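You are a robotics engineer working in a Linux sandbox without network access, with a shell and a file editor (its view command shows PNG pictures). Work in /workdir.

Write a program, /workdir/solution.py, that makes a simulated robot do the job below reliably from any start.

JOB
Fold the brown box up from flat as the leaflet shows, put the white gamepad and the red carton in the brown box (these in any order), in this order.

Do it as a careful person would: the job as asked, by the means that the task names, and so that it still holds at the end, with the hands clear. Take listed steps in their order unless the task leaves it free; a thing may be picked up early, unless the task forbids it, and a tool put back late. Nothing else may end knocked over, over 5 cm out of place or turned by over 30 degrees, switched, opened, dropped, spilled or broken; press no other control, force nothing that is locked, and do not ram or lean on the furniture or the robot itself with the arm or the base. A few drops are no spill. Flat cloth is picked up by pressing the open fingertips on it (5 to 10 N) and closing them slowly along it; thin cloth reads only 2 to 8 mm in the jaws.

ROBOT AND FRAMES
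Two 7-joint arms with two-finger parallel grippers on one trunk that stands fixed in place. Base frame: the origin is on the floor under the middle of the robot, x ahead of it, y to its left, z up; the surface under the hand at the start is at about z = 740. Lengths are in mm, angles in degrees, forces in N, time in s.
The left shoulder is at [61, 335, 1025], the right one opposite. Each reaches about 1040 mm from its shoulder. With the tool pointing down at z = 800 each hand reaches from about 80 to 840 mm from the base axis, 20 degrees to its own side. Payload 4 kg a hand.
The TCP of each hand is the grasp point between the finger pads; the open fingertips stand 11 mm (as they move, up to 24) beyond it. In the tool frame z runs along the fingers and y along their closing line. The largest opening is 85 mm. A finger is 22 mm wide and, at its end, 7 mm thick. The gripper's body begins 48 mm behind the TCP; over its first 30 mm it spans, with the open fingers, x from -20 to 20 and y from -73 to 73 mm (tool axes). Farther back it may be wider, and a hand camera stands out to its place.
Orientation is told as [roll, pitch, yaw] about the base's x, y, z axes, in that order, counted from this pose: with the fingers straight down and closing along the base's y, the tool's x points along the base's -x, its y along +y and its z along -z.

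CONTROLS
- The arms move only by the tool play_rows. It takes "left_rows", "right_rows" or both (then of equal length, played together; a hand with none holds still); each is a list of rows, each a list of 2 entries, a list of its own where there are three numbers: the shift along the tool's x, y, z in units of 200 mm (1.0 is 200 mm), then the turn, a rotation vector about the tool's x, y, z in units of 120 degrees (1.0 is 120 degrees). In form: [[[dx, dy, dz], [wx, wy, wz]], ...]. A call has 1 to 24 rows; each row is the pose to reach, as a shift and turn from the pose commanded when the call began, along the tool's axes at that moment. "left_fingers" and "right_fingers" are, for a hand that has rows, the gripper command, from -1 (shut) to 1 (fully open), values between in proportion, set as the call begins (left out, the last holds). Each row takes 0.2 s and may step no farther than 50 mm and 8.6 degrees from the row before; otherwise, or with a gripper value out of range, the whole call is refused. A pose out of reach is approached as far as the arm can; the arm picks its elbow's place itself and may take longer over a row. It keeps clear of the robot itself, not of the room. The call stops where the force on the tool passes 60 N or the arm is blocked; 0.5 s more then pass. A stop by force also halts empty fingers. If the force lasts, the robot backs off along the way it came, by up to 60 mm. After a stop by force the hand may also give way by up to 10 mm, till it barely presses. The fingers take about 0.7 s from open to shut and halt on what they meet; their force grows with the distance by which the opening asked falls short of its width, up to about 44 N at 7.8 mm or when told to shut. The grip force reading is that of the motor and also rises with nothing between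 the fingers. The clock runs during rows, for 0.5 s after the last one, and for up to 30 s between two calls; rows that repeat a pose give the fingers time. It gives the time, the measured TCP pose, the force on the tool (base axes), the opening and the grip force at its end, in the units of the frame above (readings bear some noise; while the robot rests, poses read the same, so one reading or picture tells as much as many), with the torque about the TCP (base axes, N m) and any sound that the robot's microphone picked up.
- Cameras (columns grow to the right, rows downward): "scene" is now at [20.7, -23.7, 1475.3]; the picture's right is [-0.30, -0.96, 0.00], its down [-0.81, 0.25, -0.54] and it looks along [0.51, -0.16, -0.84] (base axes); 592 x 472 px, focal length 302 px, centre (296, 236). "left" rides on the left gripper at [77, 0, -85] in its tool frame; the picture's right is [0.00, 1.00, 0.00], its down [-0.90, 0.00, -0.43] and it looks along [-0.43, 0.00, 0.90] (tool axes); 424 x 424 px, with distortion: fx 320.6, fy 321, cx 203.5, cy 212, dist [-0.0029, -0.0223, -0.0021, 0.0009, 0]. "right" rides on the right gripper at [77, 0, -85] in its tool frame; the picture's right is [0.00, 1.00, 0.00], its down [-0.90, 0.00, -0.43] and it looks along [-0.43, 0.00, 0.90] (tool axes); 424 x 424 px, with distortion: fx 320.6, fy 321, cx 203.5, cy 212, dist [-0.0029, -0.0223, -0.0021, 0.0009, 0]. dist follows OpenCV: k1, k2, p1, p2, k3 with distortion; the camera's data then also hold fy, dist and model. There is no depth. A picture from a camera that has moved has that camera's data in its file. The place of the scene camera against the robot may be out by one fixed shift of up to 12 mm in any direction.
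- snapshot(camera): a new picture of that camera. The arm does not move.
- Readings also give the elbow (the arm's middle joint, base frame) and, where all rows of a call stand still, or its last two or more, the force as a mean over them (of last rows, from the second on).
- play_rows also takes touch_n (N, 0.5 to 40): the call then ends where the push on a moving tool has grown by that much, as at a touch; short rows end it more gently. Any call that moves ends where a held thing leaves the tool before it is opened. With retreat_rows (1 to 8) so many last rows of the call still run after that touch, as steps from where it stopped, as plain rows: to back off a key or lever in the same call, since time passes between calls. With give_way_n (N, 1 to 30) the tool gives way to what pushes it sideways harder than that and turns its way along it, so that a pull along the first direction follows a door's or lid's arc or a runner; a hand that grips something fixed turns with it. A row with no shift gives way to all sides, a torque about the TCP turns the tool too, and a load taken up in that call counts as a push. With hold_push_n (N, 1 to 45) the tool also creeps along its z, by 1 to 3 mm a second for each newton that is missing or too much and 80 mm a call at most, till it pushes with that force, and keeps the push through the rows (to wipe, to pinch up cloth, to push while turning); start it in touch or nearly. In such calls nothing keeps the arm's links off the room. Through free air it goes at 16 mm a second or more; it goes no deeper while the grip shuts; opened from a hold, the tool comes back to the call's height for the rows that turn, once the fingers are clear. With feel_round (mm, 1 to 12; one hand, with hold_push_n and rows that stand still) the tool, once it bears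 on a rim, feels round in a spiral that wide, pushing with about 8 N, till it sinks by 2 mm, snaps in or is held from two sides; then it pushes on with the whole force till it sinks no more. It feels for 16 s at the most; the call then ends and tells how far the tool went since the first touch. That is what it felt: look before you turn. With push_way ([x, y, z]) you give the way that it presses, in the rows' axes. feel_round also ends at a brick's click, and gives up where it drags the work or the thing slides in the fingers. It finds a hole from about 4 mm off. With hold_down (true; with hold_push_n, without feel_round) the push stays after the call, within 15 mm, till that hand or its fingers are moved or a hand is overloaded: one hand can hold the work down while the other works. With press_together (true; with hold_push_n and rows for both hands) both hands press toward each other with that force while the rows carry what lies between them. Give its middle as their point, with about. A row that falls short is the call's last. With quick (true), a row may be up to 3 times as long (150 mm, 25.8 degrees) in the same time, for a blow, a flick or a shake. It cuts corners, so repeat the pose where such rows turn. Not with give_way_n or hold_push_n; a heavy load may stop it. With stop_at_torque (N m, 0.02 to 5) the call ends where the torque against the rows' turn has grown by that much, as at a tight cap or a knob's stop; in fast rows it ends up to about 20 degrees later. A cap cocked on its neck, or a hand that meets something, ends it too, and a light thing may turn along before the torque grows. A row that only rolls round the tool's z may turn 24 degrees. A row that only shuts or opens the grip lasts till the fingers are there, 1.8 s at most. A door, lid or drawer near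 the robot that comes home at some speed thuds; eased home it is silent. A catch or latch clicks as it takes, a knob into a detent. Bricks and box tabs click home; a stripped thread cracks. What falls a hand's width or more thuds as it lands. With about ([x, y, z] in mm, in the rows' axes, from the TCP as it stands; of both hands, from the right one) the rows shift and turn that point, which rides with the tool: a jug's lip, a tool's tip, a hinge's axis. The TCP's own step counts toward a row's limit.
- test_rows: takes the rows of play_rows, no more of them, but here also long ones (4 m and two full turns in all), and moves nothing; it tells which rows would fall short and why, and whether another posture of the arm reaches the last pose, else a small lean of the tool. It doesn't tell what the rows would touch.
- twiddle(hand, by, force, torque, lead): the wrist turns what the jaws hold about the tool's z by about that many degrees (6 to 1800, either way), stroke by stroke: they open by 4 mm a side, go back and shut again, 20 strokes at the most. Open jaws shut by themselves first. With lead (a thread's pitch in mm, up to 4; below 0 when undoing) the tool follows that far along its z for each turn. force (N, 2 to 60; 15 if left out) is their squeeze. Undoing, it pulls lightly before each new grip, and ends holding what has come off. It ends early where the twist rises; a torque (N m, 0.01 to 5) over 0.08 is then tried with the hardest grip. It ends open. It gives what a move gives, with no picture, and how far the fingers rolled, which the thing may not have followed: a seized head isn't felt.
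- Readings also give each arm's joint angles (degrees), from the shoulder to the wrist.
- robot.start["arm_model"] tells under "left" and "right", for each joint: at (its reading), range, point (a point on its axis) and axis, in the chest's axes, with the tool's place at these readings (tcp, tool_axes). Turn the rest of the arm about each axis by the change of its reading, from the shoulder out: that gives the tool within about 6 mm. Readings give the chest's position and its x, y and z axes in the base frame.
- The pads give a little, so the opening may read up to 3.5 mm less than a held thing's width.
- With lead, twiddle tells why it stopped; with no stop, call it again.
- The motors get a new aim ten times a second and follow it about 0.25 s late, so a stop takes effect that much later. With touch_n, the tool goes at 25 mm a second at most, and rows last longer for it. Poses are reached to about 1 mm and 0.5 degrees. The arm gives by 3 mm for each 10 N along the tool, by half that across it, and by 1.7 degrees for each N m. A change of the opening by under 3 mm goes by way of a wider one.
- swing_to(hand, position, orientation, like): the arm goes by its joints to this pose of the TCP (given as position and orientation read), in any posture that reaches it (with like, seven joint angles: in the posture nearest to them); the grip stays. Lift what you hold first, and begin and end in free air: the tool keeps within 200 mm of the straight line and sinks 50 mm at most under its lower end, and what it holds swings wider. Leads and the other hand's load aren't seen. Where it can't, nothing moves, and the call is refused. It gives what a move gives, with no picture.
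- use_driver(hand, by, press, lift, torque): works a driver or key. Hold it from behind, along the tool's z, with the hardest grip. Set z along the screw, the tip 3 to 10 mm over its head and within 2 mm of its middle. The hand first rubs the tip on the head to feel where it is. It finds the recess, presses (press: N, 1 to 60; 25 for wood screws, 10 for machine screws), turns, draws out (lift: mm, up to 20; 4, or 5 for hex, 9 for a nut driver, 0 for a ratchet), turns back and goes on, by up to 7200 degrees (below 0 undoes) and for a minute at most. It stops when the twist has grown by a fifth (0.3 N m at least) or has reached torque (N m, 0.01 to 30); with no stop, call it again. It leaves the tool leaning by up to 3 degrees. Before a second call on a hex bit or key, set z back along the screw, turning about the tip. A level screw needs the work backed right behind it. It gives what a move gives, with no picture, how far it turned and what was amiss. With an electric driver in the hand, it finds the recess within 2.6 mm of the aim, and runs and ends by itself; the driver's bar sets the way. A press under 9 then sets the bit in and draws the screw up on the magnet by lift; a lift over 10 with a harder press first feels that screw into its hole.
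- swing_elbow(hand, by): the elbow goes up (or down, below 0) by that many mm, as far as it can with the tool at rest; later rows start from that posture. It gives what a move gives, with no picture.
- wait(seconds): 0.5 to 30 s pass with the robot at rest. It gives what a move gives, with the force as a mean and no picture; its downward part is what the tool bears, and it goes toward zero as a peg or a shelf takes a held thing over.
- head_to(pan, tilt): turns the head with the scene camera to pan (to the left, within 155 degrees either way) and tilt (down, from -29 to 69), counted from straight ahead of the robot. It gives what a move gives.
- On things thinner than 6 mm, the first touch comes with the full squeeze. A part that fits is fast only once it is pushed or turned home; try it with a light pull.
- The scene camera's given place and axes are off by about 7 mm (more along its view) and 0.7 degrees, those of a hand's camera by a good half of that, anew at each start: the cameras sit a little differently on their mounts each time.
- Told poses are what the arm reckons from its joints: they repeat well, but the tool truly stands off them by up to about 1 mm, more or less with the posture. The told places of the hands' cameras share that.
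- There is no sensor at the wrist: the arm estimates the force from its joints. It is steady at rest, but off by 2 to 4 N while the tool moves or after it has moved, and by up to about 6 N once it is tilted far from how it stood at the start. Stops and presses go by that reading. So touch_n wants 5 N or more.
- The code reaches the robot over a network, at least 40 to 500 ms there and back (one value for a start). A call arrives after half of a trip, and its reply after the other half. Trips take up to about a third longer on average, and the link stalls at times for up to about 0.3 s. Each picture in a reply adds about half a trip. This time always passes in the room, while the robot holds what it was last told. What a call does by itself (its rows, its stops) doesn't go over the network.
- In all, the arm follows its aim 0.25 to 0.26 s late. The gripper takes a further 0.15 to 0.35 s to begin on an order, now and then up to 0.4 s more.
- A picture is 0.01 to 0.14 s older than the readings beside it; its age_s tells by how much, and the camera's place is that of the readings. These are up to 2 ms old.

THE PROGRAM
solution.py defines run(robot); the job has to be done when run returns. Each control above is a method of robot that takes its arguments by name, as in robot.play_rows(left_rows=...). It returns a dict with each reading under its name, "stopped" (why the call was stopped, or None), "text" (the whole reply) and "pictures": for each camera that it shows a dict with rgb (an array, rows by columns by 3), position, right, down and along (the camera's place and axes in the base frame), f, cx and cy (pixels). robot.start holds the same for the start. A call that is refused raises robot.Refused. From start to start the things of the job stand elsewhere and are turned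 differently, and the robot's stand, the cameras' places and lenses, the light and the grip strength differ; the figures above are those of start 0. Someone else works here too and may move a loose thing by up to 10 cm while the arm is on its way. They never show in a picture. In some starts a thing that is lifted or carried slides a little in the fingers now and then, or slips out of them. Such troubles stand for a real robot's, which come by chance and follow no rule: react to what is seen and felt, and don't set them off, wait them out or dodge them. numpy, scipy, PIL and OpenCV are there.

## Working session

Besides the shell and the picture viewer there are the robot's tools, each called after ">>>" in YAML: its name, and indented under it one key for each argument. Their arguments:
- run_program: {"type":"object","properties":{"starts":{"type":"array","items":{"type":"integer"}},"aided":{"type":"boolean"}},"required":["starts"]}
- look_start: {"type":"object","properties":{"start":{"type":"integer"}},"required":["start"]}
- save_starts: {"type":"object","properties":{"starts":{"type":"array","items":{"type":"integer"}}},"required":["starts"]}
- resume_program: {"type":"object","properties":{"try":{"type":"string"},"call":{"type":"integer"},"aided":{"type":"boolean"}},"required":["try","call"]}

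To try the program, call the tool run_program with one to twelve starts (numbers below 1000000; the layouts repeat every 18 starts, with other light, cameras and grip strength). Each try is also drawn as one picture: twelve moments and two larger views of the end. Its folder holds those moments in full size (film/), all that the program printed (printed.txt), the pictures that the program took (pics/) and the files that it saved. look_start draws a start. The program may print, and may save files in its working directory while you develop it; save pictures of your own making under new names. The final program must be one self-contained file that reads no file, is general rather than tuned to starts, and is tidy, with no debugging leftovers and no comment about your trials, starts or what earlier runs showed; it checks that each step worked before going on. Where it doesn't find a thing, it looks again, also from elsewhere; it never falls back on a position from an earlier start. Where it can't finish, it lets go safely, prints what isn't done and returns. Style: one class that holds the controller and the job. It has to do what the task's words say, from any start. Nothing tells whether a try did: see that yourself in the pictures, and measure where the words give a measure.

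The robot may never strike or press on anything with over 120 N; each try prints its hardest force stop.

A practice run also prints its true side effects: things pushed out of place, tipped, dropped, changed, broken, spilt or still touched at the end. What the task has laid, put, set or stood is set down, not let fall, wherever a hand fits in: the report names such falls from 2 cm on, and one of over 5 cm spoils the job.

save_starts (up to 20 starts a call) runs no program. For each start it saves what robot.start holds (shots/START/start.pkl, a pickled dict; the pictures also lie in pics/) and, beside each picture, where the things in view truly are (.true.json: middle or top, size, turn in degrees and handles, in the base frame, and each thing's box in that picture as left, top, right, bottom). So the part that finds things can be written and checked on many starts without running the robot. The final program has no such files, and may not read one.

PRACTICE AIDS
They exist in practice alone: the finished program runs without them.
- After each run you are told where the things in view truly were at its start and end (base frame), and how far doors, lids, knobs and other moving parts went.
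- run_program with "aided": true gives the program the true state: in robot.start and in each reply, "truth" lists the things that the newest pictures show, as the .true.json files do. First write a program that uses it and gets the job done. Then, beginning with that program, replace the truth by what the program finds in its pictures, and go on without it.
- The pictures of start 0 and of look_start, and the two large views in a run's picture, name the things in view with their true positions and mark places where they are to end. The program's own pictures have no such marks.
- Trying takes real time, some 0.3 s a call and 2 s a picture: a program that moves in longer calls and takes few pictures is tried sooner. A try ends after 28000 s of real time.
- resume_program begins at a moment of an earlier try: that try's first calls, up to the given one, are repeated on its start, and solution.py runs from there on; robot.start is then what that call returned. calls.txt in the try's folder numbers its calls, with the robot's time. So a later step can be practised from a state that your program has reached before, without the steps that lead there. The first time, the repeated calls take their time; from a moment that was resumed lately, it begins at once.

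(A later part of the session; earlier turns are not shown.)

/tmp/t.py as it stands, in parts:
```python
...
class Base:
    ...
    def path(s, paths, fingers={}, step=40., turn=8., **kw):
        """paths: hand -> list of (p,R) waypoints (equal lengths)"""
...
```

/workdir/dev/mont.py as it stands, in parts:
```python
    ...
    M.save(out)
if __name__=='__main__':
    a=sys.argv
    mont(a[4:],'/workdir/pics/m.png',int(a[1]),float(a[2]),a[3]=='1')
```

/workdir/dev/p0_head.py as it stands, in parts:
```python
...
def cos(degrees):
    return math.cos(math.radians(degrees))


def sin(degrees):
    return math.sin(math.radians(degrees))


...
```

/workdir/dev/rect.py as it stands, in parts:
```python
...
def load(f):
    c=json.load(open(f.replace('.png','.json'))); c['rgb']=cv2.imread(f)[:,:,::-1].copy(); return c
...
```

```bash
cd /workdir; sed -n '/ITEM/,$p' runs/028_start12/log.txt | sed 's/F[0-9]* N[0-9]* L\[.*\] R\[[^]]*\]//' | cut -c1-200; grep -h "raise_end" runs/028_start1[25]/log.txt | cut -c1-170; grep -h "leant\|short\|stopped" runs/028_start*/log.txt | cut -c1-260
```

```text
  ITEM 22 {'name': 'white gamepad', 'centre': [447.0, -415.0, 752.0], 'size': [125.0, 52.0, 24.0], 'yaw': -28.0, 'tilt': 0, 'foot_top_z': [740.0, 764.0]}
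378 travel r [-359.8 -240.6  140.1] e0.0 F[ 1.9 -1.4 -0.5] w78.0 q7 145 el-421  [0. 0. 0.] the right upper arm leant on something, up to 66 N stopped in row 16 (right hand): the arm was blocked; the c
380 settle r [-357.4 -242.9   97.5] e0.0 F[ 0.9 -1.6 -0.4] w78.0 q7 143 el-420  [0. 0. 0.] the right upper arm leant on something, up to 46 N stopped in row 4 (right hand): the arm was blocked (upper 
381 settle r [-360.3 -237.3   54.2] e4.1 F[ 1.4  0.6 -0.5] w78.0 q7 140 el-429  [0. 0. 0.] the right upper arm leant on something, up to 27 N
382 settle r [-360.4 -236.9   54.7] e4.5 F[1.4 0.7 0.5] w78.0 q7 141 el-430  [0. 0. 0.] the right upper arm leant on something, up to 43 N
384 pick r [-359.  -239.7   43.7] e0.0 F[ 0.6 -0.8 -0.1] w78.0 q7 142 el-420  [0. 0. 0.] the right upper arm leant on something, up to 60 N stopped in row 4 (right hand): the arm was blocked (upper ar
386 pick r [-361.7 -236.    50. ] e0.7 F[ 0.7 -0.4  0.1] w78.0 q7 143 el-424  [0. 0. 0.]
392 travel r [-360.2 -222.5  210.2] e0.3 F[ 1.6 -0.7 -0.1] w85.2 q7 10 el-343  [0. 0. 0.]
395 travel r [-360.8 -222.   129.6] e0.7 F[ 1.6 -1.4  0. ] w85.2 q7 64 el-370  [0. 0. 0.]
  ITEM 25 {'name': 'white gamepad', 'centre': [447.0, -415.0, 752.0], 'size': [125.0, 52.0, 24.0], 'yaw': -28.0, 'tilt': 0, 'foot_top_z': [740.0, 764.0]}
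399 travel r [-360.7 -235.8   52.6] e2.5 F[ 2.7 -2.3  0. ] w78.0 q7 141 el-429  [0. 0. 0.] the right upper arm leant on something, up to 31 N
400 settle r [-360.3 -238.2   54.6] e4.8 F[ 1.6 -0.7  0.7] w78.0 q7 141 el-430  [0. 0. 0.] the right upper arm leant on something, up to 34 N
401 settle r [-362.  -236.6   51.7] e1.2 F[1.6 0.  0.1] w78.0 q7 141 el-430  [0. 0. 0.] the right upper arm leant on something, up to 37 N
404 pick r [-359.7 -239.6   36.9] e0.0 F[ 0.8 -0.7 -0.8] w78.0 q7 142 el-420  [0. 0. 0.] the right upper arm leant on something, up to 63 N stopped in row 5 (right hand): the arm was blocked (upper ar
404 pick r [-361.3 -236.8   50.7] e0.7 F[ 1.5 -0.7  0.2] w78.0 q7 143 el-422  [0. 0. 0.]
411 travel r [-360.7 -222.5  210. ] e0.3 F[ 0.6 -0.4 -0.9] w85.2 q7 10 el-343  [0. 0. 0.]
414 travel r [-360.8 -222.4  129.3] e0.8 F[ 1.8 -0.1  0.2] w85.2 q7 65 el-370  [0. 0. 0.]
  ITEM 28 {'name': 'white gamepad', 'centre': [447.0, -415.0, 752.0], 'size': [125.0, 52.0, 24.0], 'yaw': -28.0, 'tilt': 0, 'foot_top_z': [740.0, 764.0]}
418 travel r [-360.3 -236.1   53.7] e3.6 F[ 2.2 -1.1 -0.8] w78.0 q7 141 el-429  [0. 0. 0.] the right upper arm leant on something, up to 41 N
419 settle r [-361.2 -237.5   52.4] e2.3 F[ 1.3 -0.6  0.8] w78.0 q7 141 el-430  [0. 0. 0.] the right upper arm leant on something, up to 27 N
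422 pick r [-359.5 -237.6   10. ] e5.2 F[ 1.7 -0.8 -0.1] w78.0 q7 138 el-430  [0. 0. 0.] the right upper arm leant on something, up to 55 N
423 pick r [-359.6 -237.6   10.2] e5.4 F[ 2.7 -0.6  4.8] w52.0 q7 137 el-430  [0. 0. 0.] the right upper arm leant on something, up to 49 N
424 pick r [-356.3 -232.5   12.8] e0.0 F[ 2.9 -0.2 -1.8] w52.0 q7 137 el-428  [0. 0. 0.] the right upper arm leant on something, up to 62 N stopped in row 2 (right hand): the arm was blocked (upper ar
426 place r [-296.6 -189.1   27.4] e0.0 F[ 0.1 -2.1 -0.5] w52.0 q7 127 el-384  [0. 0. 0.] the right upper arm leant on something, up to 28 N stopped in row 5 (right hand): the force on the tool passed
427 place r [-243.3 -150.7   40.7] e0.0 F[3.  1.5 0. ] w40.0 q7 119 el-351  [0. 0. 0.] stopped in row 4 (right hand): the held thing left the tool; the commanded pose is now the
431 travel r [   7.3 -122.5  208.9] e3.9 F[ 2.8 -0.2 -0.8] w40.0 q7 23 el-209  [0. 0. 0.]
432 settle r [  10.2 -120.8  210.5] e0.9 F[-0.  -1.1 -0.8] w40.0 q7 23 el-207  [0. 0. 0.]
  LOOK 29 [491.  15.  51.] 
437 travel r [-188.5 -144.1  210.7] e0.8 F[ 1.7  0.3 -1.2] w85.2 q7 -10 el-278  [0. 0. 0.]
440 travel r [-188.5 -144.7  129.8] e1.1 F[ 1.5 -1.2 -2. ] w85.2 q7 44 el-296  [0. 0. 0.]
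  ITEM 32 {'name': 'red carton', 'centre': [494.0, -232.0, 755.0], 'size': [60.0, 34.0, 31.0], 'yaw': -106.0, 'tilt': 0, 'foot_top_z': [740.0, 771.0]}
443 travel r [-189.6 -159.2   56. ] e1.5 F[ 0.8 -0.9  0.8] w85.2 q7 -18 el-244  [0. 0. 0.]
446 pick r [-190.2 -159.1   10.9] e1.3 F[-0.1  0.2  0.5] w85.2 q7 -16 el-239  [0. 0. 0.]
447 pick r [-189.5 -160.1   14.8] e4.7 F[ 1.9 -0.4  6.8] w60.0 q7 -17 el-238  [0. 0. 0.]
449 pick r [-190.4 -158.6  106. ] e0.9 F[ 1.8  0.7 -1.3] w60.0 q7 -19 el-252  [0. 0. 0.]
454 place r [  0.2 -68.4 105.1] e0.5 F[ 0.9 -0.5 -1.6] w60.0 q7 95 el-236  [0. 0. 0.]
455 place r [  0.2 -68.5 105.5] e0.6 F[ 1.3 -1.3 -1.5] w60.0 q7 95 el-236  [0. 0. 0.]
459 place r [  0.4 -68.8  17.7] e0.0 F[ 1.9 -2.  -0.2] w60.0 q7 92 el-222  [1. 0. 0.]
461 place r [  0.4 -68.7  17.7] e0.1 F[ 2.4 -0.5 -0.7] w68.0 q7 92 el-222  [1. 0. 0.]
463 place r [ -0.2 -68.3 104.6] e0.8 F[ 0.5 -0.2 -0.9] w68.0 q7 95 el-236  [1. 0. 0.]
467 travel r [  10.  -120.1  209. ] e1.0 F[ 1.1 -1.   0. ] w68.0 q7 21 el-213  [1. 0. 0.]
  LOOK 33 [492.  15.  51.] 
232 raise_end r [ -84.9 -165.    67.4] e1.1 F[1.6 0.6 0.1] w0.0 q7 26 el-277 F80 N82 L[91 94|0 0 0] R[92 92|35 1 1] [2. 2. 1.]
312 raise_end l [-81.9 165.9  66.3] e1.5 F[2.6 0.7 0.7] w0.0 q7 -98 el172 F88 N90 L[91 94|3 1 0] R[90 90|90 80 99] [ 3.  2. -2.]
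328 raise_end l [-87.2 165.1  67.3] e1.0 F[ 0.7 -0.2  0.9] w0.0 q7 -94 el174 F88 N90 L[91 94|36 1 1] R[90 90|90 80 99] [ 1.  2. -1.]
282 raise_end l [-86.7 166.2  67.9] e0.5 F[-2.4 -4.1  0.9] w0.0 q7 18 el239 F78 N81 L[92 92|1 1 0] R[92 92|0 0 0] [ 0. -1. -1.]
300 raise_end l [-86.5 166.5  67.8] e1.0 F[ 1.9 -2.2 -0.1] w0.0 q7 19 el240 F78 N81 L[92 92|1 1 0] R[92 92|0 0 0] [ 1. -1.  0.]
318 raise_end l [-84.8 165.8  68.1] e0.6 F[ 0.1 -4.3  0.3] w0.0 q7 19 el238 F78 N81 L[92 92|36 1 1] R[92 92|0 0 0] [ 2. -1. -2.]
404 raise_end r [ -84.2 -165.9   66.2] e0.6 F[-0.5  0.5 -0.3] w0.0 q7 -69 el-210 F86 N88 L[90 90|90 79 100] R[92 92|0 1 0] [ 1. -1.  1.]
422 raise_end r [ -84.9 -166.4   66.7] e0.6 F[ 0.9  1.4 -1.1] w0.0 q7 -66 el-207 F86 N88 L[90 90|90 79 100] R[92 92|0 1 0] [ 2. -1.  1.]
440 raise_end r [ -85.2 -166.7   66.7] e0.7 F[0.9 0.  0. ] w0.0 q7 -63 el-208 F86 N88 L[90 90|90 79 100] R[92 92|29 0 0] [ 1. -2.  1.]
378 travel r [-359.8 -240.6  140.1] e0.0 F[ 1.9 -1.4 -0.5] w78.0 q7 145 el-421 F87 N90 L[90 90|90 80 99] R[90 90|90 80 99] [0. 0. 0.] the right upper arm leant on something, up to 66 N stopped in row 16 (right hand): the arm was blocked; the commanded pose is 
380 settle r [-357.4 -242.9   97.5] e0.0 F[ 0.9 -1.6 -0.4] w78.0 q7 143 el-420 F87 N90 L[90 90|90 80 99] R[90 90|90 80 99] [0. 0. 0.] the right upper arm leant on something, up to 46 N stopped in row 4 (right hand): the arm was blocked (upper arm on something 
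381 settle r [-360.3 -237.3   54.2] e4.1 F[ 1.4  0.6 -0.5] w78.0 q7 140 el-429 F87 N90 L[90 90|90 80 99] R[90 90|90 80 99] [0. 0. 0.] the right upper arm leant on something, up to 27 N
382 settle r [-360.4 -236.9   54.7] e4.5 F[1.4 0.7 0.5] w78.0 q7 141 el-430 F87 N90 L[90 90|90 80 99] R[90 90|90 80 99] [0. 0. 0.] the right upper arm leant on something, up to 43 N
384 pick r [-359.  -239.7   43.7] e0.0 F[ 0.6 -0.8 -0.1] w78.0 q7 142 el-420 F87 N90 L[90 90|90 80 99] R[90 90|90 80 99] [0. 0. 0.] the right upper arm leant on something, up to 60 N stopped in row 4 (right hand): the arm was blocked (upper arm on something ou
399 travel r [-360.7 -235.8   52.6] e2.5 F[ 2.7 -2.3  0. ] w78.0 q7 141 el-429 F87 N90 L[90 90|90 80 99] R[90 90|90 80 99] [0. 0. 0.] the right upper arm leant on something, up to 31 N
400 settle r [-360.3 -238.2   54.6] e4.8 F[ 1.6 -0.7  0.7] w78.0 q7 141 el-430 F87 N90 L[90 90|90 80 99] R[90 90|90 80 99] [0. 0. 0.] the right upper arm leant on something, up to 34 N
401 settle r [-362.  -236.6   51.7] e1.2 F[1.6 0.  0.1] w78.0 q7 141 el-430 F87 N90 L[90 90|90 80 99] R[90 90|90 80 99] [0. 0. 0.] the right upper arm leant on something, up to 37 N
404 pick r [-359.7 -239.6   36.9] e0.0 F[ 0.8 -0.7 -0.8] w78.0 q7 142 el-420 F87 N90 L[90 90|90 80 99] R[90 90|90 80 99] [0. 0. 0.] the right upper arm leant on something, up to 63 N stopped in row 5 (right hand): the arm was blocked (upper arm on something ou
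418 travel r [-360.3 -236.1   53.7] e3.6 F[ 2.2 -1.1 -0.8] w78.0 q7 141 el-429 F87 N90 L[90 90|90 80 99] R[90 90|90 80 99] [0. 0. 0.] the right upper arm leant on something, up to 41 N
419 settle r [-361.2 -237.5   52.4] e2.3 F[ 1.3 -0.6  0.8] w78.0 q7 141 el-430 F87 N90 L[90 90|90 80 99] R[90 90|90 80 99] [0. 0. 0.] the right upper arm leant on something, up to 27 N
422 pick r [-359.5 -237.6   10. ] e5.2 F[ 1.7 -0.8 -0.1] w78.0 q7 138 el-430 F87 N90 L[90 90|90 80 99] R[90 90|90 80 99] [0. 0. 0.] the right upper arm leant on something, up to 55 N
423 pick r [-359.6 -237.6   10.2] e5.4 F[ 2.7 -0.6  4.8] w52.0 q7 137 el-430 F87 N90 L[90 90|90 80 99] R[90 90|90 80 99] [0. 0. 0.] the right upper arm leant on something, up to 49 N
424 pick r [-356.3 -232.5   12.8] e0.0 F[ 2.9 -0.2 -1.8] w52.0 q7 137 el-428 F87 N90 L[90 90|90 80 99] R[90 90|90 80 99] [0. 0. 0.] the right upper arm leant on something, up to 62 N stopped in row 2 (right hand): the arm was blocked (upper arm on something ou
426 place r [-296.6 -189.1   27.4] e0.0 F[ 0.1 -2.1 -0.5] w52.0 q7 127 el-384 F87 N90 L[90 90|90 80 99] R[90 90|90 80 99] [0. 0. 0.] the right upper arm leant on something, up to 28 N stopped in row 5 (right hand): the force on the tool passed its limit at 60 
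427 place r [-243.3 -150.7   40.7] e0.0 F[3.  1.5 0. ] w40.0 q7 119 el-351 F87 N90 L[90 90|90 80 99] R[90 90|90 80 99] [0. 0. 0.] stopped in row 4 (right hand): the held thing left the tool; the commanded pose is now the
475 roll_end r [  -0.5 -102.    33.6] e0.0 F[-2.4 -2.3 -0.3] w17.8 q7 -54 el-202 F91 N88 L[90 90|90 80 99] R[90 90|89 89 76] [0. 0. 0.] stopped in row 3 (right hand): the held thing left the tool; the commanded pose is now the
31 press l [38.1 42.5  5. ] e0.0 F[-1.4 -0.   3.2] w0.0 q7 -26 el217 F0 N0 [ 3. -2.  0.] stopped in row 2 (left hand): the arm was blocked (hand on something outside); the command
43 press l [37.2 42.5  4.7] e0.0 F[-2.   0.6  3.3] w0.0 q7 -28 el214 F0 N0 [ 3. -1.  0.] stopped in row 2 (left hand): the arm was blocked (hand on something outside); the command
54 press l [37.6 42.3  4.8] e0.0 F[-3.   0.6  5.1] w0.0 q7 -28 el213 F0 N0 [ 2. -2.  0.] stopped in row 3 (left hand): the arm was blocked (hand on something outside); the command
65 press l [38.8 41.7  5. ] e0.0 F[-2.2  0.3  4.6] w0.0 q7 -28 el212 F0 N0 [ 4. -2.  0.] stopped in row 3 (left hand): the arm was blocked (hand on something outside); the command
```

```bash
cd /workdir; grep -il "click\|sound\|heard" runs/028*/log.txt runs/028*/printed.txt runs/028*/calls.txt; python3 - <<'E'
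import pickle
d=pickle.load(open('runs/028_start15/look_20.pkl','rb'))
print(d['read'].keys()); print(d['read']['text'])
for n,t in d['T'].items():
    if 'left inner' in n or 'left wall top' in n or 'left outer' in n: print(t)
E
grep "roll_end" runs/028_start15/log.txt | sed 's/q7 [-0-9]* el[-0-9]*//' | tail -9 | cut -c1-150
```

```text
runs/028_start12/log.txt
dict_keys(['stopped', 'text', 'time_s', 'left_position', 'left_orientation', 'left_contact_force', 'left_still pressing with', 'left_wrist_torque', 'left_grip_width', 'left_grip_force', 'left_joint angles', 'left_elbow', 'right_position', 'right_orientation', 'right_contact_force', 'right_wrist_torque', 'right_grip_width', 'right_grip_force', 'right_joint angles', 'right_elbow', "right joints allow a turn about the tool's z of", 'chest position', 'chest axes', 'head pan, tilt'])
time_s: 406.8
left_position: [615.8, -31.0, 767.6]
left_orientation: [2.5, -11.2, -134.4]
left_contact_force: [-2.2, 0.9, 41.8]
left_still pressing with: 42
left_wrist_torque: [0.4, -0.04, -0.04]
left_grip_width: 0.0
left_grip_force: 34.7
left_joint angles: [28.3, 64.7, 2.2, 50.4, -14.8, 66.5, -67.1]
left_elbow: [398.1, 153.8, 1204.0]
right_position: [507.8, -157.0, 973.5]
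right_orientation: [0.0, -0.2, 135.8]
right_contact_force: [-1.1, 0.2, -1.4]
right_wrist_torque: [0.01, -0.33, -0.24]
right_grip_width: 0.0
right_grip_force: 35.7
right_joint angles: [27.5, 26.8, 10.3, 85.4, -5.3, 68.4, -60.5]
right_elbow: [232.1, -246.9, 1399.8]
right joints allow a turn about the tool's z of: [160.0, -290.0]
chest position: [-1.0, 0.2, 1024.9]
chest axes: [[1.0, 0.0, 0.0009], [0.0, 1.0, -0.0001], [-0.0009, 0.0001, 1.0]]
head pan, tilt: [-10.0, 54.9]
{'name': 'brown box left outer wall', 'centre': [659.0, 16.0, 773.0], 'moves': 'turns', 'axis': [0.73, -0.68, 0.0], 'pivot': [659.0, 16.0, 741.0], 'now': 89.6, 'shut_open': [90.0, 0.0]}
{'name': 'brown box left wall top', 'centre': [657.0, 14.0, 805.0], 'moves': 'turns', 'axis': [0.73, -0.68, 0.0], 'pivot': [659.0, 17.0, 804.0], 'now': 79.3, 'shut_open': [90.0, 0.0]}
{'name': 'brown box left inner wall', 'centre': [654.0, 11.0, 775.0], 'handles': [[654.0, 11.0, 751.0]], 'moves': 'turns', 'axis': [0.73, -0.68, 0.0], 'pivot': [655.0, 12.0, 806.0], 'now': 100.0, 'shut_open': [90.0, 0.0]}
470 roll_end r [ -0.1 -91.9  35.2] e1.4 F[-1.   2.1  3. ] w37.7  F91 N88 L[90 90|90 80 99] R[91 92|89 98 34] [0. 0. 0.]
472 roll_end r [ -0.5 -96.5  28.8] e1.2 F[-0.7  1.5  3.1] w28.5  F91 N88 L[90 90|90 80 99] R[91 91|89 98 51] [0. 0. 0.]
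474 roll_end r [  -0.2 -100.8   30. ] e0.6 F[-1.  -0.8  2.4] w20.0  F91 N88 L[90 90|90 80 99] R[90 90|89 93 69] [0. 0. 0.]
475 roll_end r [  -0.5 -102.    33.6] e0.0 F[-2.4 -2.3 -0.3] w17.8  F91 N88 L[90 90|90 80 99] R[90 90|89 89 76] [0. 0. 0.] stopped in row 3 (right han
477 roll_end r [  -0.5 -102.5   33.6] e3.5 F[-3.1  2.3  0.8] w16.3  F91 N88 L[90 90|90 80 99] R[90 90|89 85 82] [0. 0. 0.]
478 roll_end r [  -0.5 -102.6   33.6] e8.7 F[-5.5 -1.3 13.4] w16.3  F91 N88 L[90 90|90 80 99] R[90 90|89 84 83] [0. 0. 0.]
480 roll_end r [  -0.3 -102.4   32. ] e6.6 F[-4.  -3.1 12.4] w16.6  F91 N88 L[90 90|90 80 99] R[90 90|89 83 84] [0. 0. 0.]
481 roll_end r [  -0.2 -103.    31.9] e7.0 F[-2.3 -0.8 10.3] w15.2  F91 N88 L[90 90|90 80 99] R[90 90|89 78 92] [0. 0. 0.]
484 roll_end r [   0.1 -106.1   32.2] e6.7 F[-0.5  0.6 -2.1] w40.3  F90 N88 L[90 90|90 80 99] R[90 90|90 78 101] [0. 0. 0.]
```

View /workdir/runs/028_start15/film.png

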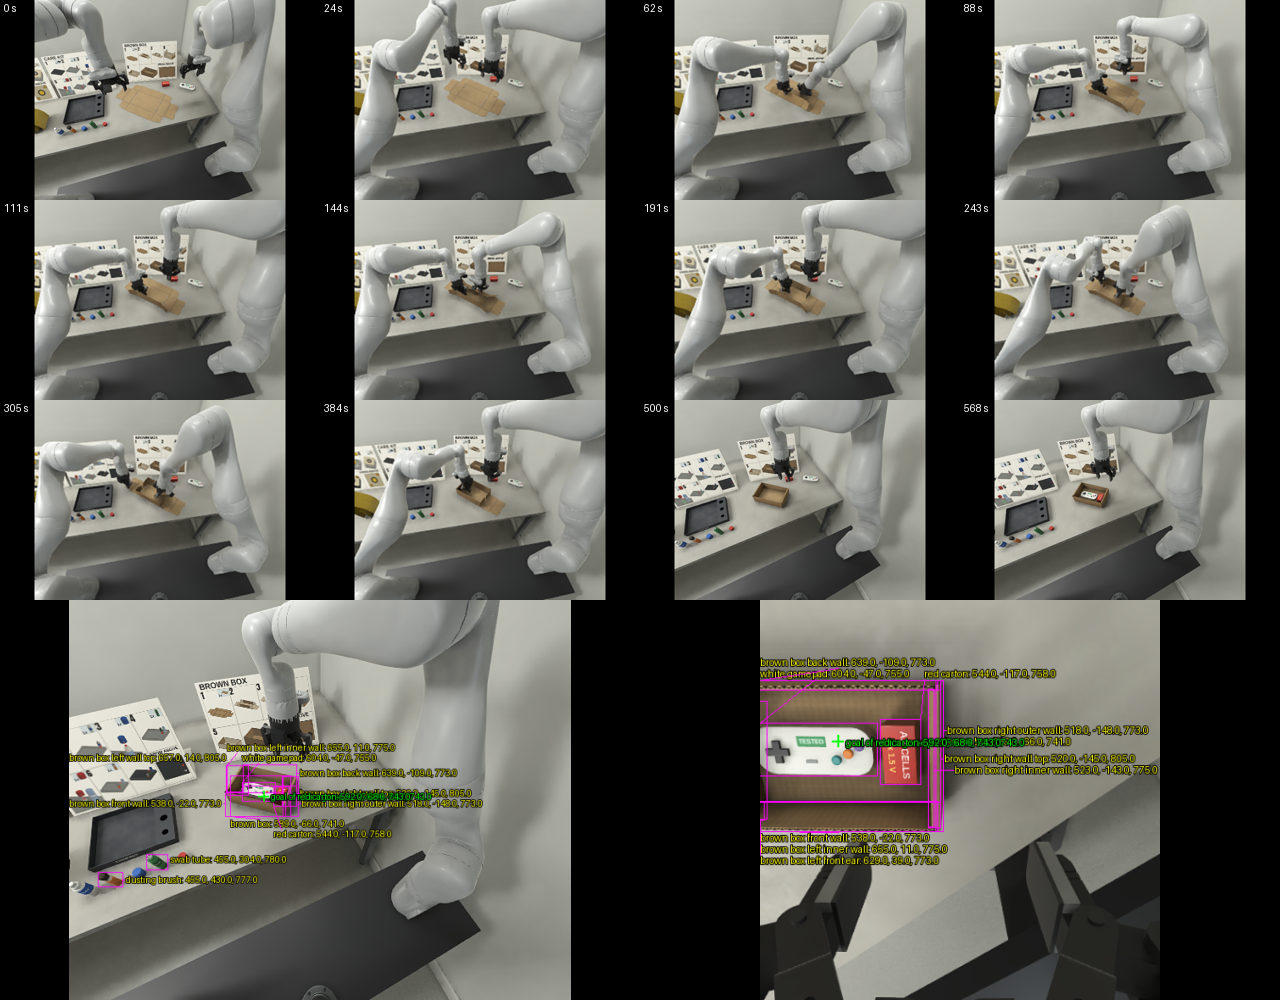

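```bash
cd /workdir; grep -i -B6 -A3 "click\|sound\|heard" runs/028_start12/log.txt | sed 's/q7 [-0-9]* el[-0-9]*//'| cut -c1-260; grep -c . runs/028_start12/log.txt;  grep "roll_end" runs/028_start12/log.txt | sed 's/q7 [-0-9]* el[-0-9]*//' | sed -n '6,12p' | cut -c1-150
```

```text
280 travel r [  10.2 -118.   209.9] e2.0 F[ 1.7 -1.5 -0.2] w40.5  F88 N90 L[91 94|0 0 0] R[90 90|90 80 99] [0. 0. 0.]
  LOOK 15 [487.  10.  54.] F88 N90 L[91 94|0 0 0] R[90 90|90 80 99]
282 let_go l [-1.3 40.9 19.9] e1.6 F[ 1.6 -0.8 -0.2] w0.0  F88 N90 L[91 94|0 0 0] R[90 90|90 80 99] [0. 1. 0.]
286 travel l [ 10.4 120.4 210.8] e1.0 F[ 1.1 -0.5 -0.5] w0.0  F88 N90 L[91 94|0 0 0] R[90 90|90 80 99] [0. 1. 0.]
292 travel r [  0.  -39.5  13.6] e0.6 F[ 1.4 -0.4  0.5] w0.0  F88 N90 L[91 94|0 0 0] R[90 90|90 80 99] [0. 1. 0.]
294 press r [  0.8 -39.8   4.3] e19.3 F[-10.8   2.5  32.5] w0.0  F88 N90 L[91 94|0 0 0] R[90 90|90 80 99] [0. 1. 0.]
295 press r [  0.9 -39.9   4.1] e25.8 F[-3.8  2.5 40.1] w0.0  F88 N90 L[91 94|0 0 0] R[90 90|90 80 99] [0. 1. 0.] heard: click, click
296 press r [  0.9 -39.8   4.1] e27.7 F[-0.3  1.3 39.9] w0.0  F88 N90 L[91 94|0 0 0] R[90 90|90 80 99] [0. 1. 0.]
297 press r [  0.9 -39.8   4.1] e27.7 F[-0.6  0.8 41.3] w0.0  F88 N90 L[91 94|0 0 0] R[90 90|90 80 99] [0. 1. 0.]
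  LOOK 16 [487.  11.  54.] F88 N90 L[91 94|0 0 0] R[90 90|90 80 99]
190
269 roll_end r [  0.5 -98.8  28.8] e2.2 F[ 3.5  1.6 -0.9] w21.5  F88 N90 L[91 94|0 0 0] R[90 90|89 98 62] [0. 0. 0.]
271 roll_end r [   0.1 -100.    30.2] e4.4 F[2.6 3.9 1.1] w19.5  F88 N90 L[91 94|0 0 0] R[90 90|89 92 71] [0. 0. 0.]
272 roll_end r [   0.  -101.6   31.1] e4.4 F[-0.2  4.3  0. ] w16.8  F88 N90 L[91 94|0 0 0] R[90 90|89 82 86] [0. 0. 0.]
273 roll_end r [   0.1 -101.8   31.1] e6.9 F[-4.2  6.2 12.1] w16.5  F88 N90 L[91 94|0 0 0] R[90 90|89 81 87] [0. 0. 0.]
274 roll_end r [   0.3 -101.9   31. ] e5.7 F[-2.9  4.  10.2] w16.8  F88 N90 L[91 94|0 0 0] R[90 90|89 81 88] [0. 0. 0.]
276 roll_end r [   0.4 -102.6   31. ] e6.4 F[-3.4  5.6 12.9] w14.8  F88 N90 L[91 94|0 0 0] R[90 90|89 76 95] [0. 0. 0.]
278 roll_end r [  -0.1 -104.8   31.7] e6.3 F[ 1.2  0.6 -0.7] w40.5  F88 N90 L[91 94|0 0 0] R[90 90|90 79 100] [0. 0. 0.]
```

```bash
cd /workdir; cat > dev/lk.py <<'E'
import sys,pickle,numpy as np,cv2
def mont(ims,cols,out='/workdir/pics/m.png',scale=1):
    h=max(i.shape[0] for i in ims); w=max(i.shape[1] for i in ims); rows=-(-len(ims)//cols)
    M=np.zeros((rows*h,cols*w,3),np.uint8)
    for k,i in enumerate(ims):
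        if i.ndim==2: i=np.dstack([i]*3)
        M[k//cols*h:k//cols*h+i.shape[0],k%cols*w:k%cols*w+i.shape[1]]=i
    if scale!=1: M=cv2.resize(M,None,fx=scale,fy=scale,interpolation=cv2.INTER_AREA)
    cv2.imwrite(out,M[...,::-1])
def L(run,n): return pickle.load(open(f'/workdir/runs/{run}/look_{int(n):02d}.pkl','rb'))
if __name__=='__main__':
    ims=[]
    for a in sys.argv[3:]:
        r,ns=a.split(':')
        for n in ns.split(','):
            im=np.ascontiguousarray(L(r,n)['pic']['rgb']).copy(); cv2.putText(im,f'{r[-7:]} {n}',(3,14),0,.5,(255,255,0),1); ims.append(im)
    mont(ims,int(sys.argv[1]),scale=float(sys.argv[2]))
E
grep LOOK runs/028_start15/log.txt | cut -c1-100 | head -18; python3 dev/lk.py 4 0.9 028_start15:2,3,4,5,7,9,10,11,12,13,17,18
```

```text
  LOOK 2 [576. -56. -39.] F0 N0
  LOOK 3 [576. -56. -39.] F0 N0
  LOOK 4 [577. -55. -39.] F0 N0
  LOOK 5 [578. -56. -40.] F0 N88 L[0 -16|0 0 0] R[0 -16|0 0 0]
  LOOK 6 [579. -56. -40.] F0 N88 L[0 -16|0 0 0] R[0 -16|0 0 0]
  LOOK 7 [578. -57. -41.] F4 N88 L[0 -16|0 0 0] R[0 -16|0 0 0]
  LOOK 8 [577. -57. -41.] F86 N88 L[-9 -16|0 0 0] R[-9 -16|0 0 0]
  LOOK 9 [578. -58. -41.] F86 N88 L[-9 -16|0 0 0] R[-9 -16|0 0 0]
  LOOK 10 [578. -58. -41.] F77 N88 L[-9 -16|0 0 0] R[92 -16|0 0 0]
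  LOOK 11 [579. -58. -41.] F77 N82 L[-9 -15|0 0 0] R[92 92|0 0 0]
  LOOK 12 [579. -58. -41.] F77 N82 L[-9 -15|0 0 0] R[92 92|0 0 0]
  LOOK 13 [580. -58. -41.] F78 N82 L[92 -15|0 0 0] R[92 92|0 0 0]
  LOOK 14 [580. -58. -41.] F78 N81 L[92 92|0 0 0] R[92 92|0 0 0]
  LOOK 15 [580. -59. -42.] F78 N81 L[92 92|1 1 0] R[92 92|0 0 0]
  LOOK 16 [581. -60. -42.] F78 N81 L[92 92|1 1 0] R[92 92|0 0 0]
  LOOK 17 [583. -61. -44.] F78 N81 L[92 92|36 1 1] R[92 92|0 0 0]
  LOOK 18 [583. -61. -44.] F86 N88 L[90 90|90 79 100] R[92 92|0 0 0]
  LOOK 19 [584. -62. -44.] F86 N88 L[90 90|90 79 100] R[92 92|0 0 0]
```

View /workdir/pics/m.png

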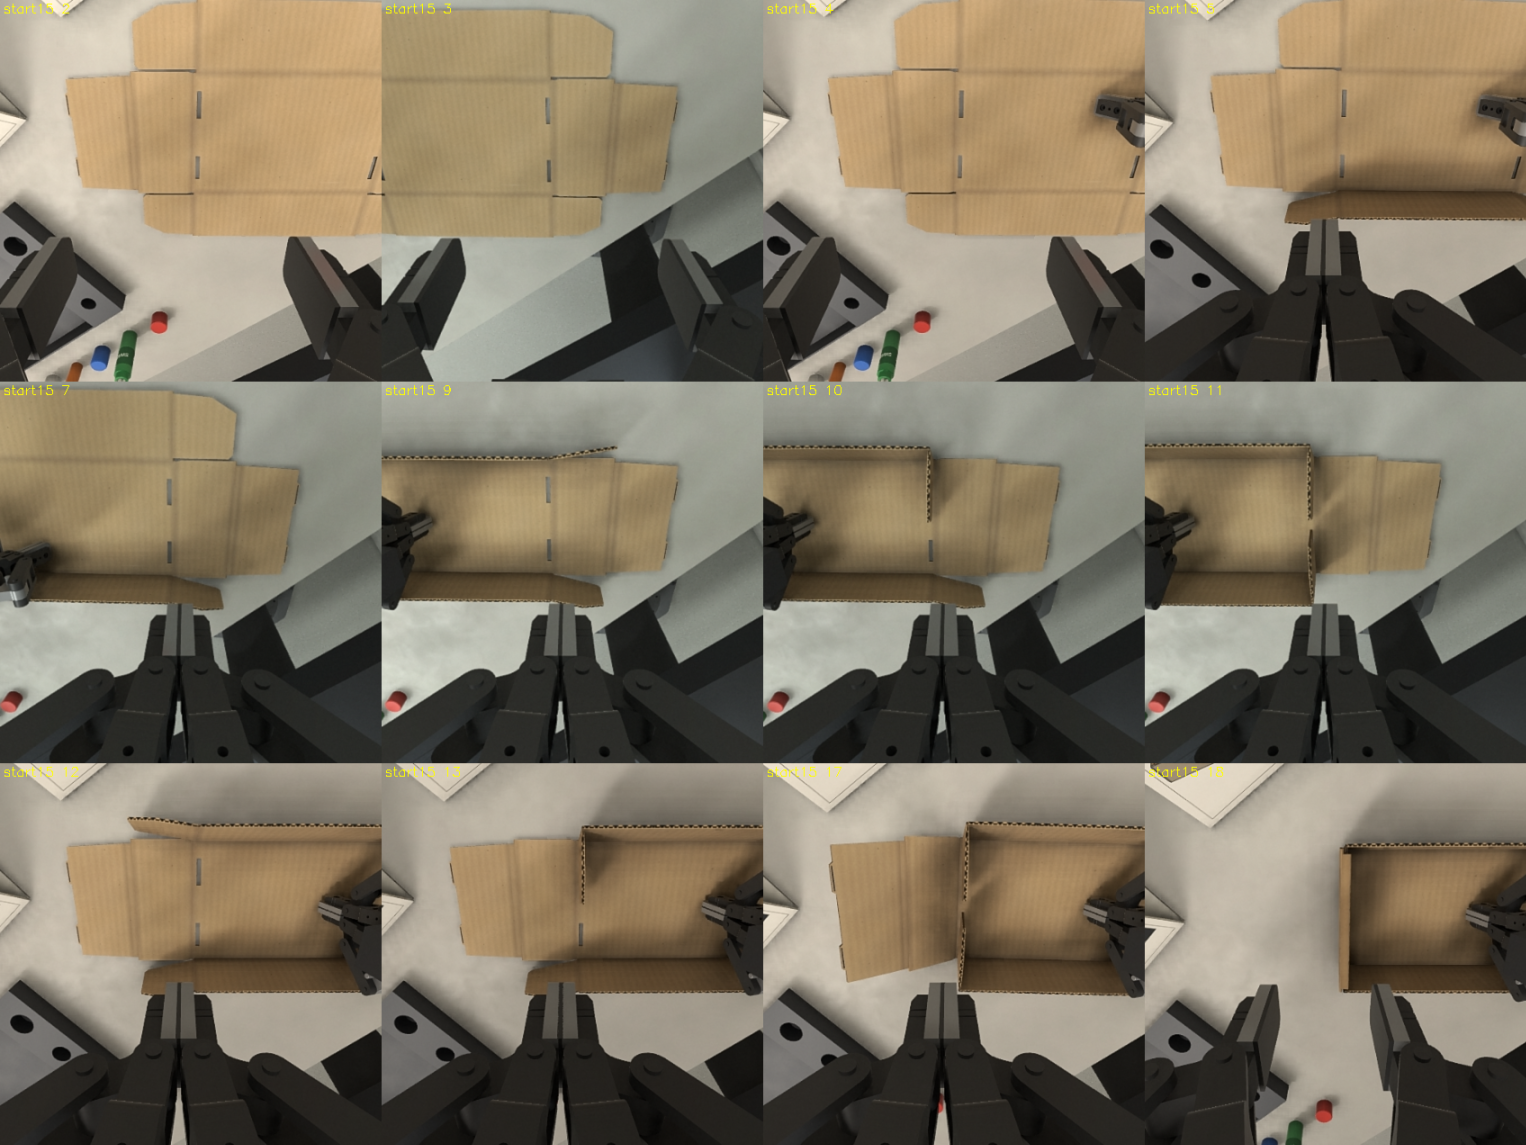

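```bash
cd /workdir; grep "ITEM\|LOOK 2[0-9]\|LOOK 3[0-9]" runs/028_start15/log.txt | cut -c1-100; python3 dev/lk.py 4 0.8 028_start15:25,26,29,30 028_start12:21,22,29,32
```

```text
  LOOK 20 [585. -63. -43.] F86 N88 L[90 90|90 79 100] R[92 92|0 1 0]
  LOOK 21 [587. -64. -42.] F86 N88 L[90 90|90 79 100] R[92 92|0 1 0]
  LOOK 22 [588. -66. -41.] F86 N88 L[90 90|90 79 100] R[91 92|29 0 0]
  LOOK 23 [588. -66. -41.] F90 N88 L[90 90|90 80 99] R[90 90|90 79 100]
  ITEM 26 {'name': 'white gamepad', 'centre': [632.0, -408.0, 752.0], 'size': [125.0, 52.0, 24.0], '
  LOOK 27 [588. -66. -41.] F90 N88 L[90 90|90 80 99] R[90 90|90 79 100]
  ITEM 30 {'name': 'red carton', 'centre': [702.0, -245.0, 755.0], 'size': [60.0, 34.0, 31.0], 'yaw'
  LOOK 31 [589. -66. -41.] F90 N88 L[90 90|90 80 99] R[90 90|90 79 100]
```

View /workdir/pics/m.png

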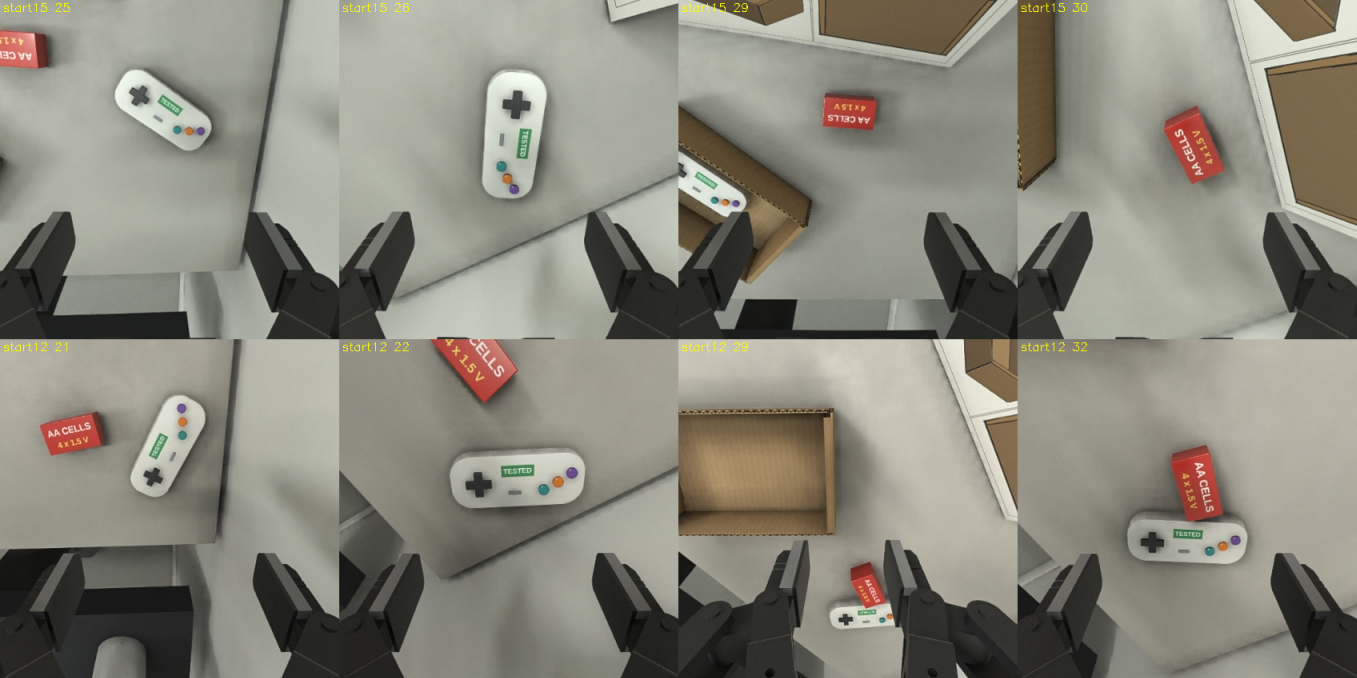

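```bash
cd /workdir; cat dev/rect.py; cat > /tmp/a.py <<'E'
import sys; sys.path.insert(0,'/workdir/dev')
from lk import *
import json,glob
def proj(p,X):
    R=np.array([p['right'],p['down'],p['along']]); c=(X-np.array(p['position']))@R.T
    K=np.array([[p['f'],0,p['cx']],[0,p.get('fy',p['f']),p['cy']],[0,0,1]])
    return cv2.projectPoints(c.reshape(-1,3),np.zeros(3),np.zeros(3),K,np.array(p.get('dist',[0]*5),float))[0].reshape(X.shape[:-1]+(2,)).astype(np.float32)
def crop(p,t,s):
    a=np.radians(t['yaw']); u,v=np.meshgrid(np.arange(-80,80,s),np.arange(40,-40,-s))
    X=np.dstack([t['centre'][0]+u*np.cos(a)-v*np.sin(a),t['centre'][1]+u*np.sin(a)+v*np.cos(a),0*u+762])
    return cv2.remap(np.ascontiguousarray(p['rgb']),proj(p,X),None,cv2.INTER_CUBIC)
ims=[]
for r,n in (('028_start15',26),('028_start12',22)):
    d=L(r,n); im=crop(d['pic'],d['T']['white gamepad'],.25); im[::40,::4]=(255,0,255); im[::4,::40]=(255,0,255); ims.append(im)
print({k:v for k,v in d['pic'].items() if k!='rgb'})
sm=[]
for s in range(18):
    st=pickle.load(open(f'/workdir/shots/{s}/start.pkl','rb'))
    for cam in ('right','scene'):
        T=json.load(open(glob.glob(f'/workdir/shots/{s}/pics/*{cam}.true.json')[0])); T=T if isinstance(T,list) else T['things']
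        t=[t for t in T if t['name']=='white gamepad' and 'box' in t]
        if t: sm.append(crop(st['pictures'][cam],t[0],1)); break
print(len(sm)); sm=(sm+[sm[0]*0]*16)[:16]
B=np.vstack([np.hstack(sm[:8]),np.hstack(sm[8:])])
cv2.imwrite('/workdir/pics/m.png',np.vstack([np.hstack(ims),B])[...,::-1])
E
python3 /tmp/a.py
```

```text
import json,numpy as np,cv2,math
def load(f):
    c=json.load(open(f.replace('.png','.json'))); c['rgb']=cv2.imread(f)[:,:,::-1].copy(); return c
def project(c,P):
    d=np.asarray(P,float)-np.array(c['position'])
    z=d@np.array(c['along']); x=d@np.array(c['right'])/z; y=d@np.array(c['down'])/z
    if 'dist' in c:
        k1,k2,p1,p2,k3=c['dist']; r=x*x+y*y; g=1+k1*r+k2*r*r+k3*r**3
        x,y=x*g+2*p1*x*y+p2*(r+2*x*x), y*g+p1*(r+2*y*y)+2*p2*x*y
    return np.stack([c['cx']+c['f']*x,c['cy']+c.get('fy',c['f'])*y],-1)
def rect(c,o,phi,xr,yr,s,z=743):
    # image right = -y local, image down = -x local
    xs=np.arange(xr[1],xr[0],-1/s); ys=np.arange(yr[1],yr[0],-1/s)
    X,Y=np.meshgrid(xs,ys,indexing='ij'); a=math.radians(phi)
    P=np.stack([o[0]+X*math.cos(a)-Y*math.sin(a),o[1]+X*math.sin(a)+Y*math.cos(a),X*0+z],-1)
    uv=project(c,P).astype(np.float32)
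    return cv2.remap(c['rgb'],uv[...,0],uv[...,1],cv2.INTER_CUBIC)
def ticks(im,xr,yr,s,step=20):
    im=im.copy()
    for x in range(-400,401,step):
        for y in range(-400,401,step):
            cv2.circle(im,(int((yr[1]-y)*s),int((xr[1]-x)*s)),1,(0,0,255),-1)
        cv2.putText(im,str(x),(0,int((xr[1]-x)*s)+4),0,0.4,(0,0,255))
        cv2.putText(im,str(x),(int((yr[1]-x)*s)-12,10),0,0.4,(0,0,255))
    return im
{'position': array([ 474.2, -332.6,  974.6]), 'right': array([ 0.8671, -0.4975,  0.025 ]), 'down': array([-0.4512, -0.7632,  0.4626]), 'along': array([-0.211 , -0.4124, -0.8862]), 'f': 320.6, 'cx': 203.5, 'cy': 212.0, 'fy': 321.0, 'dist': array([-0.0029, -0.0223, -0.0021,  0.0009,  0.    ]), 'model': 'radial', 'age_s': 0.134}
18
```

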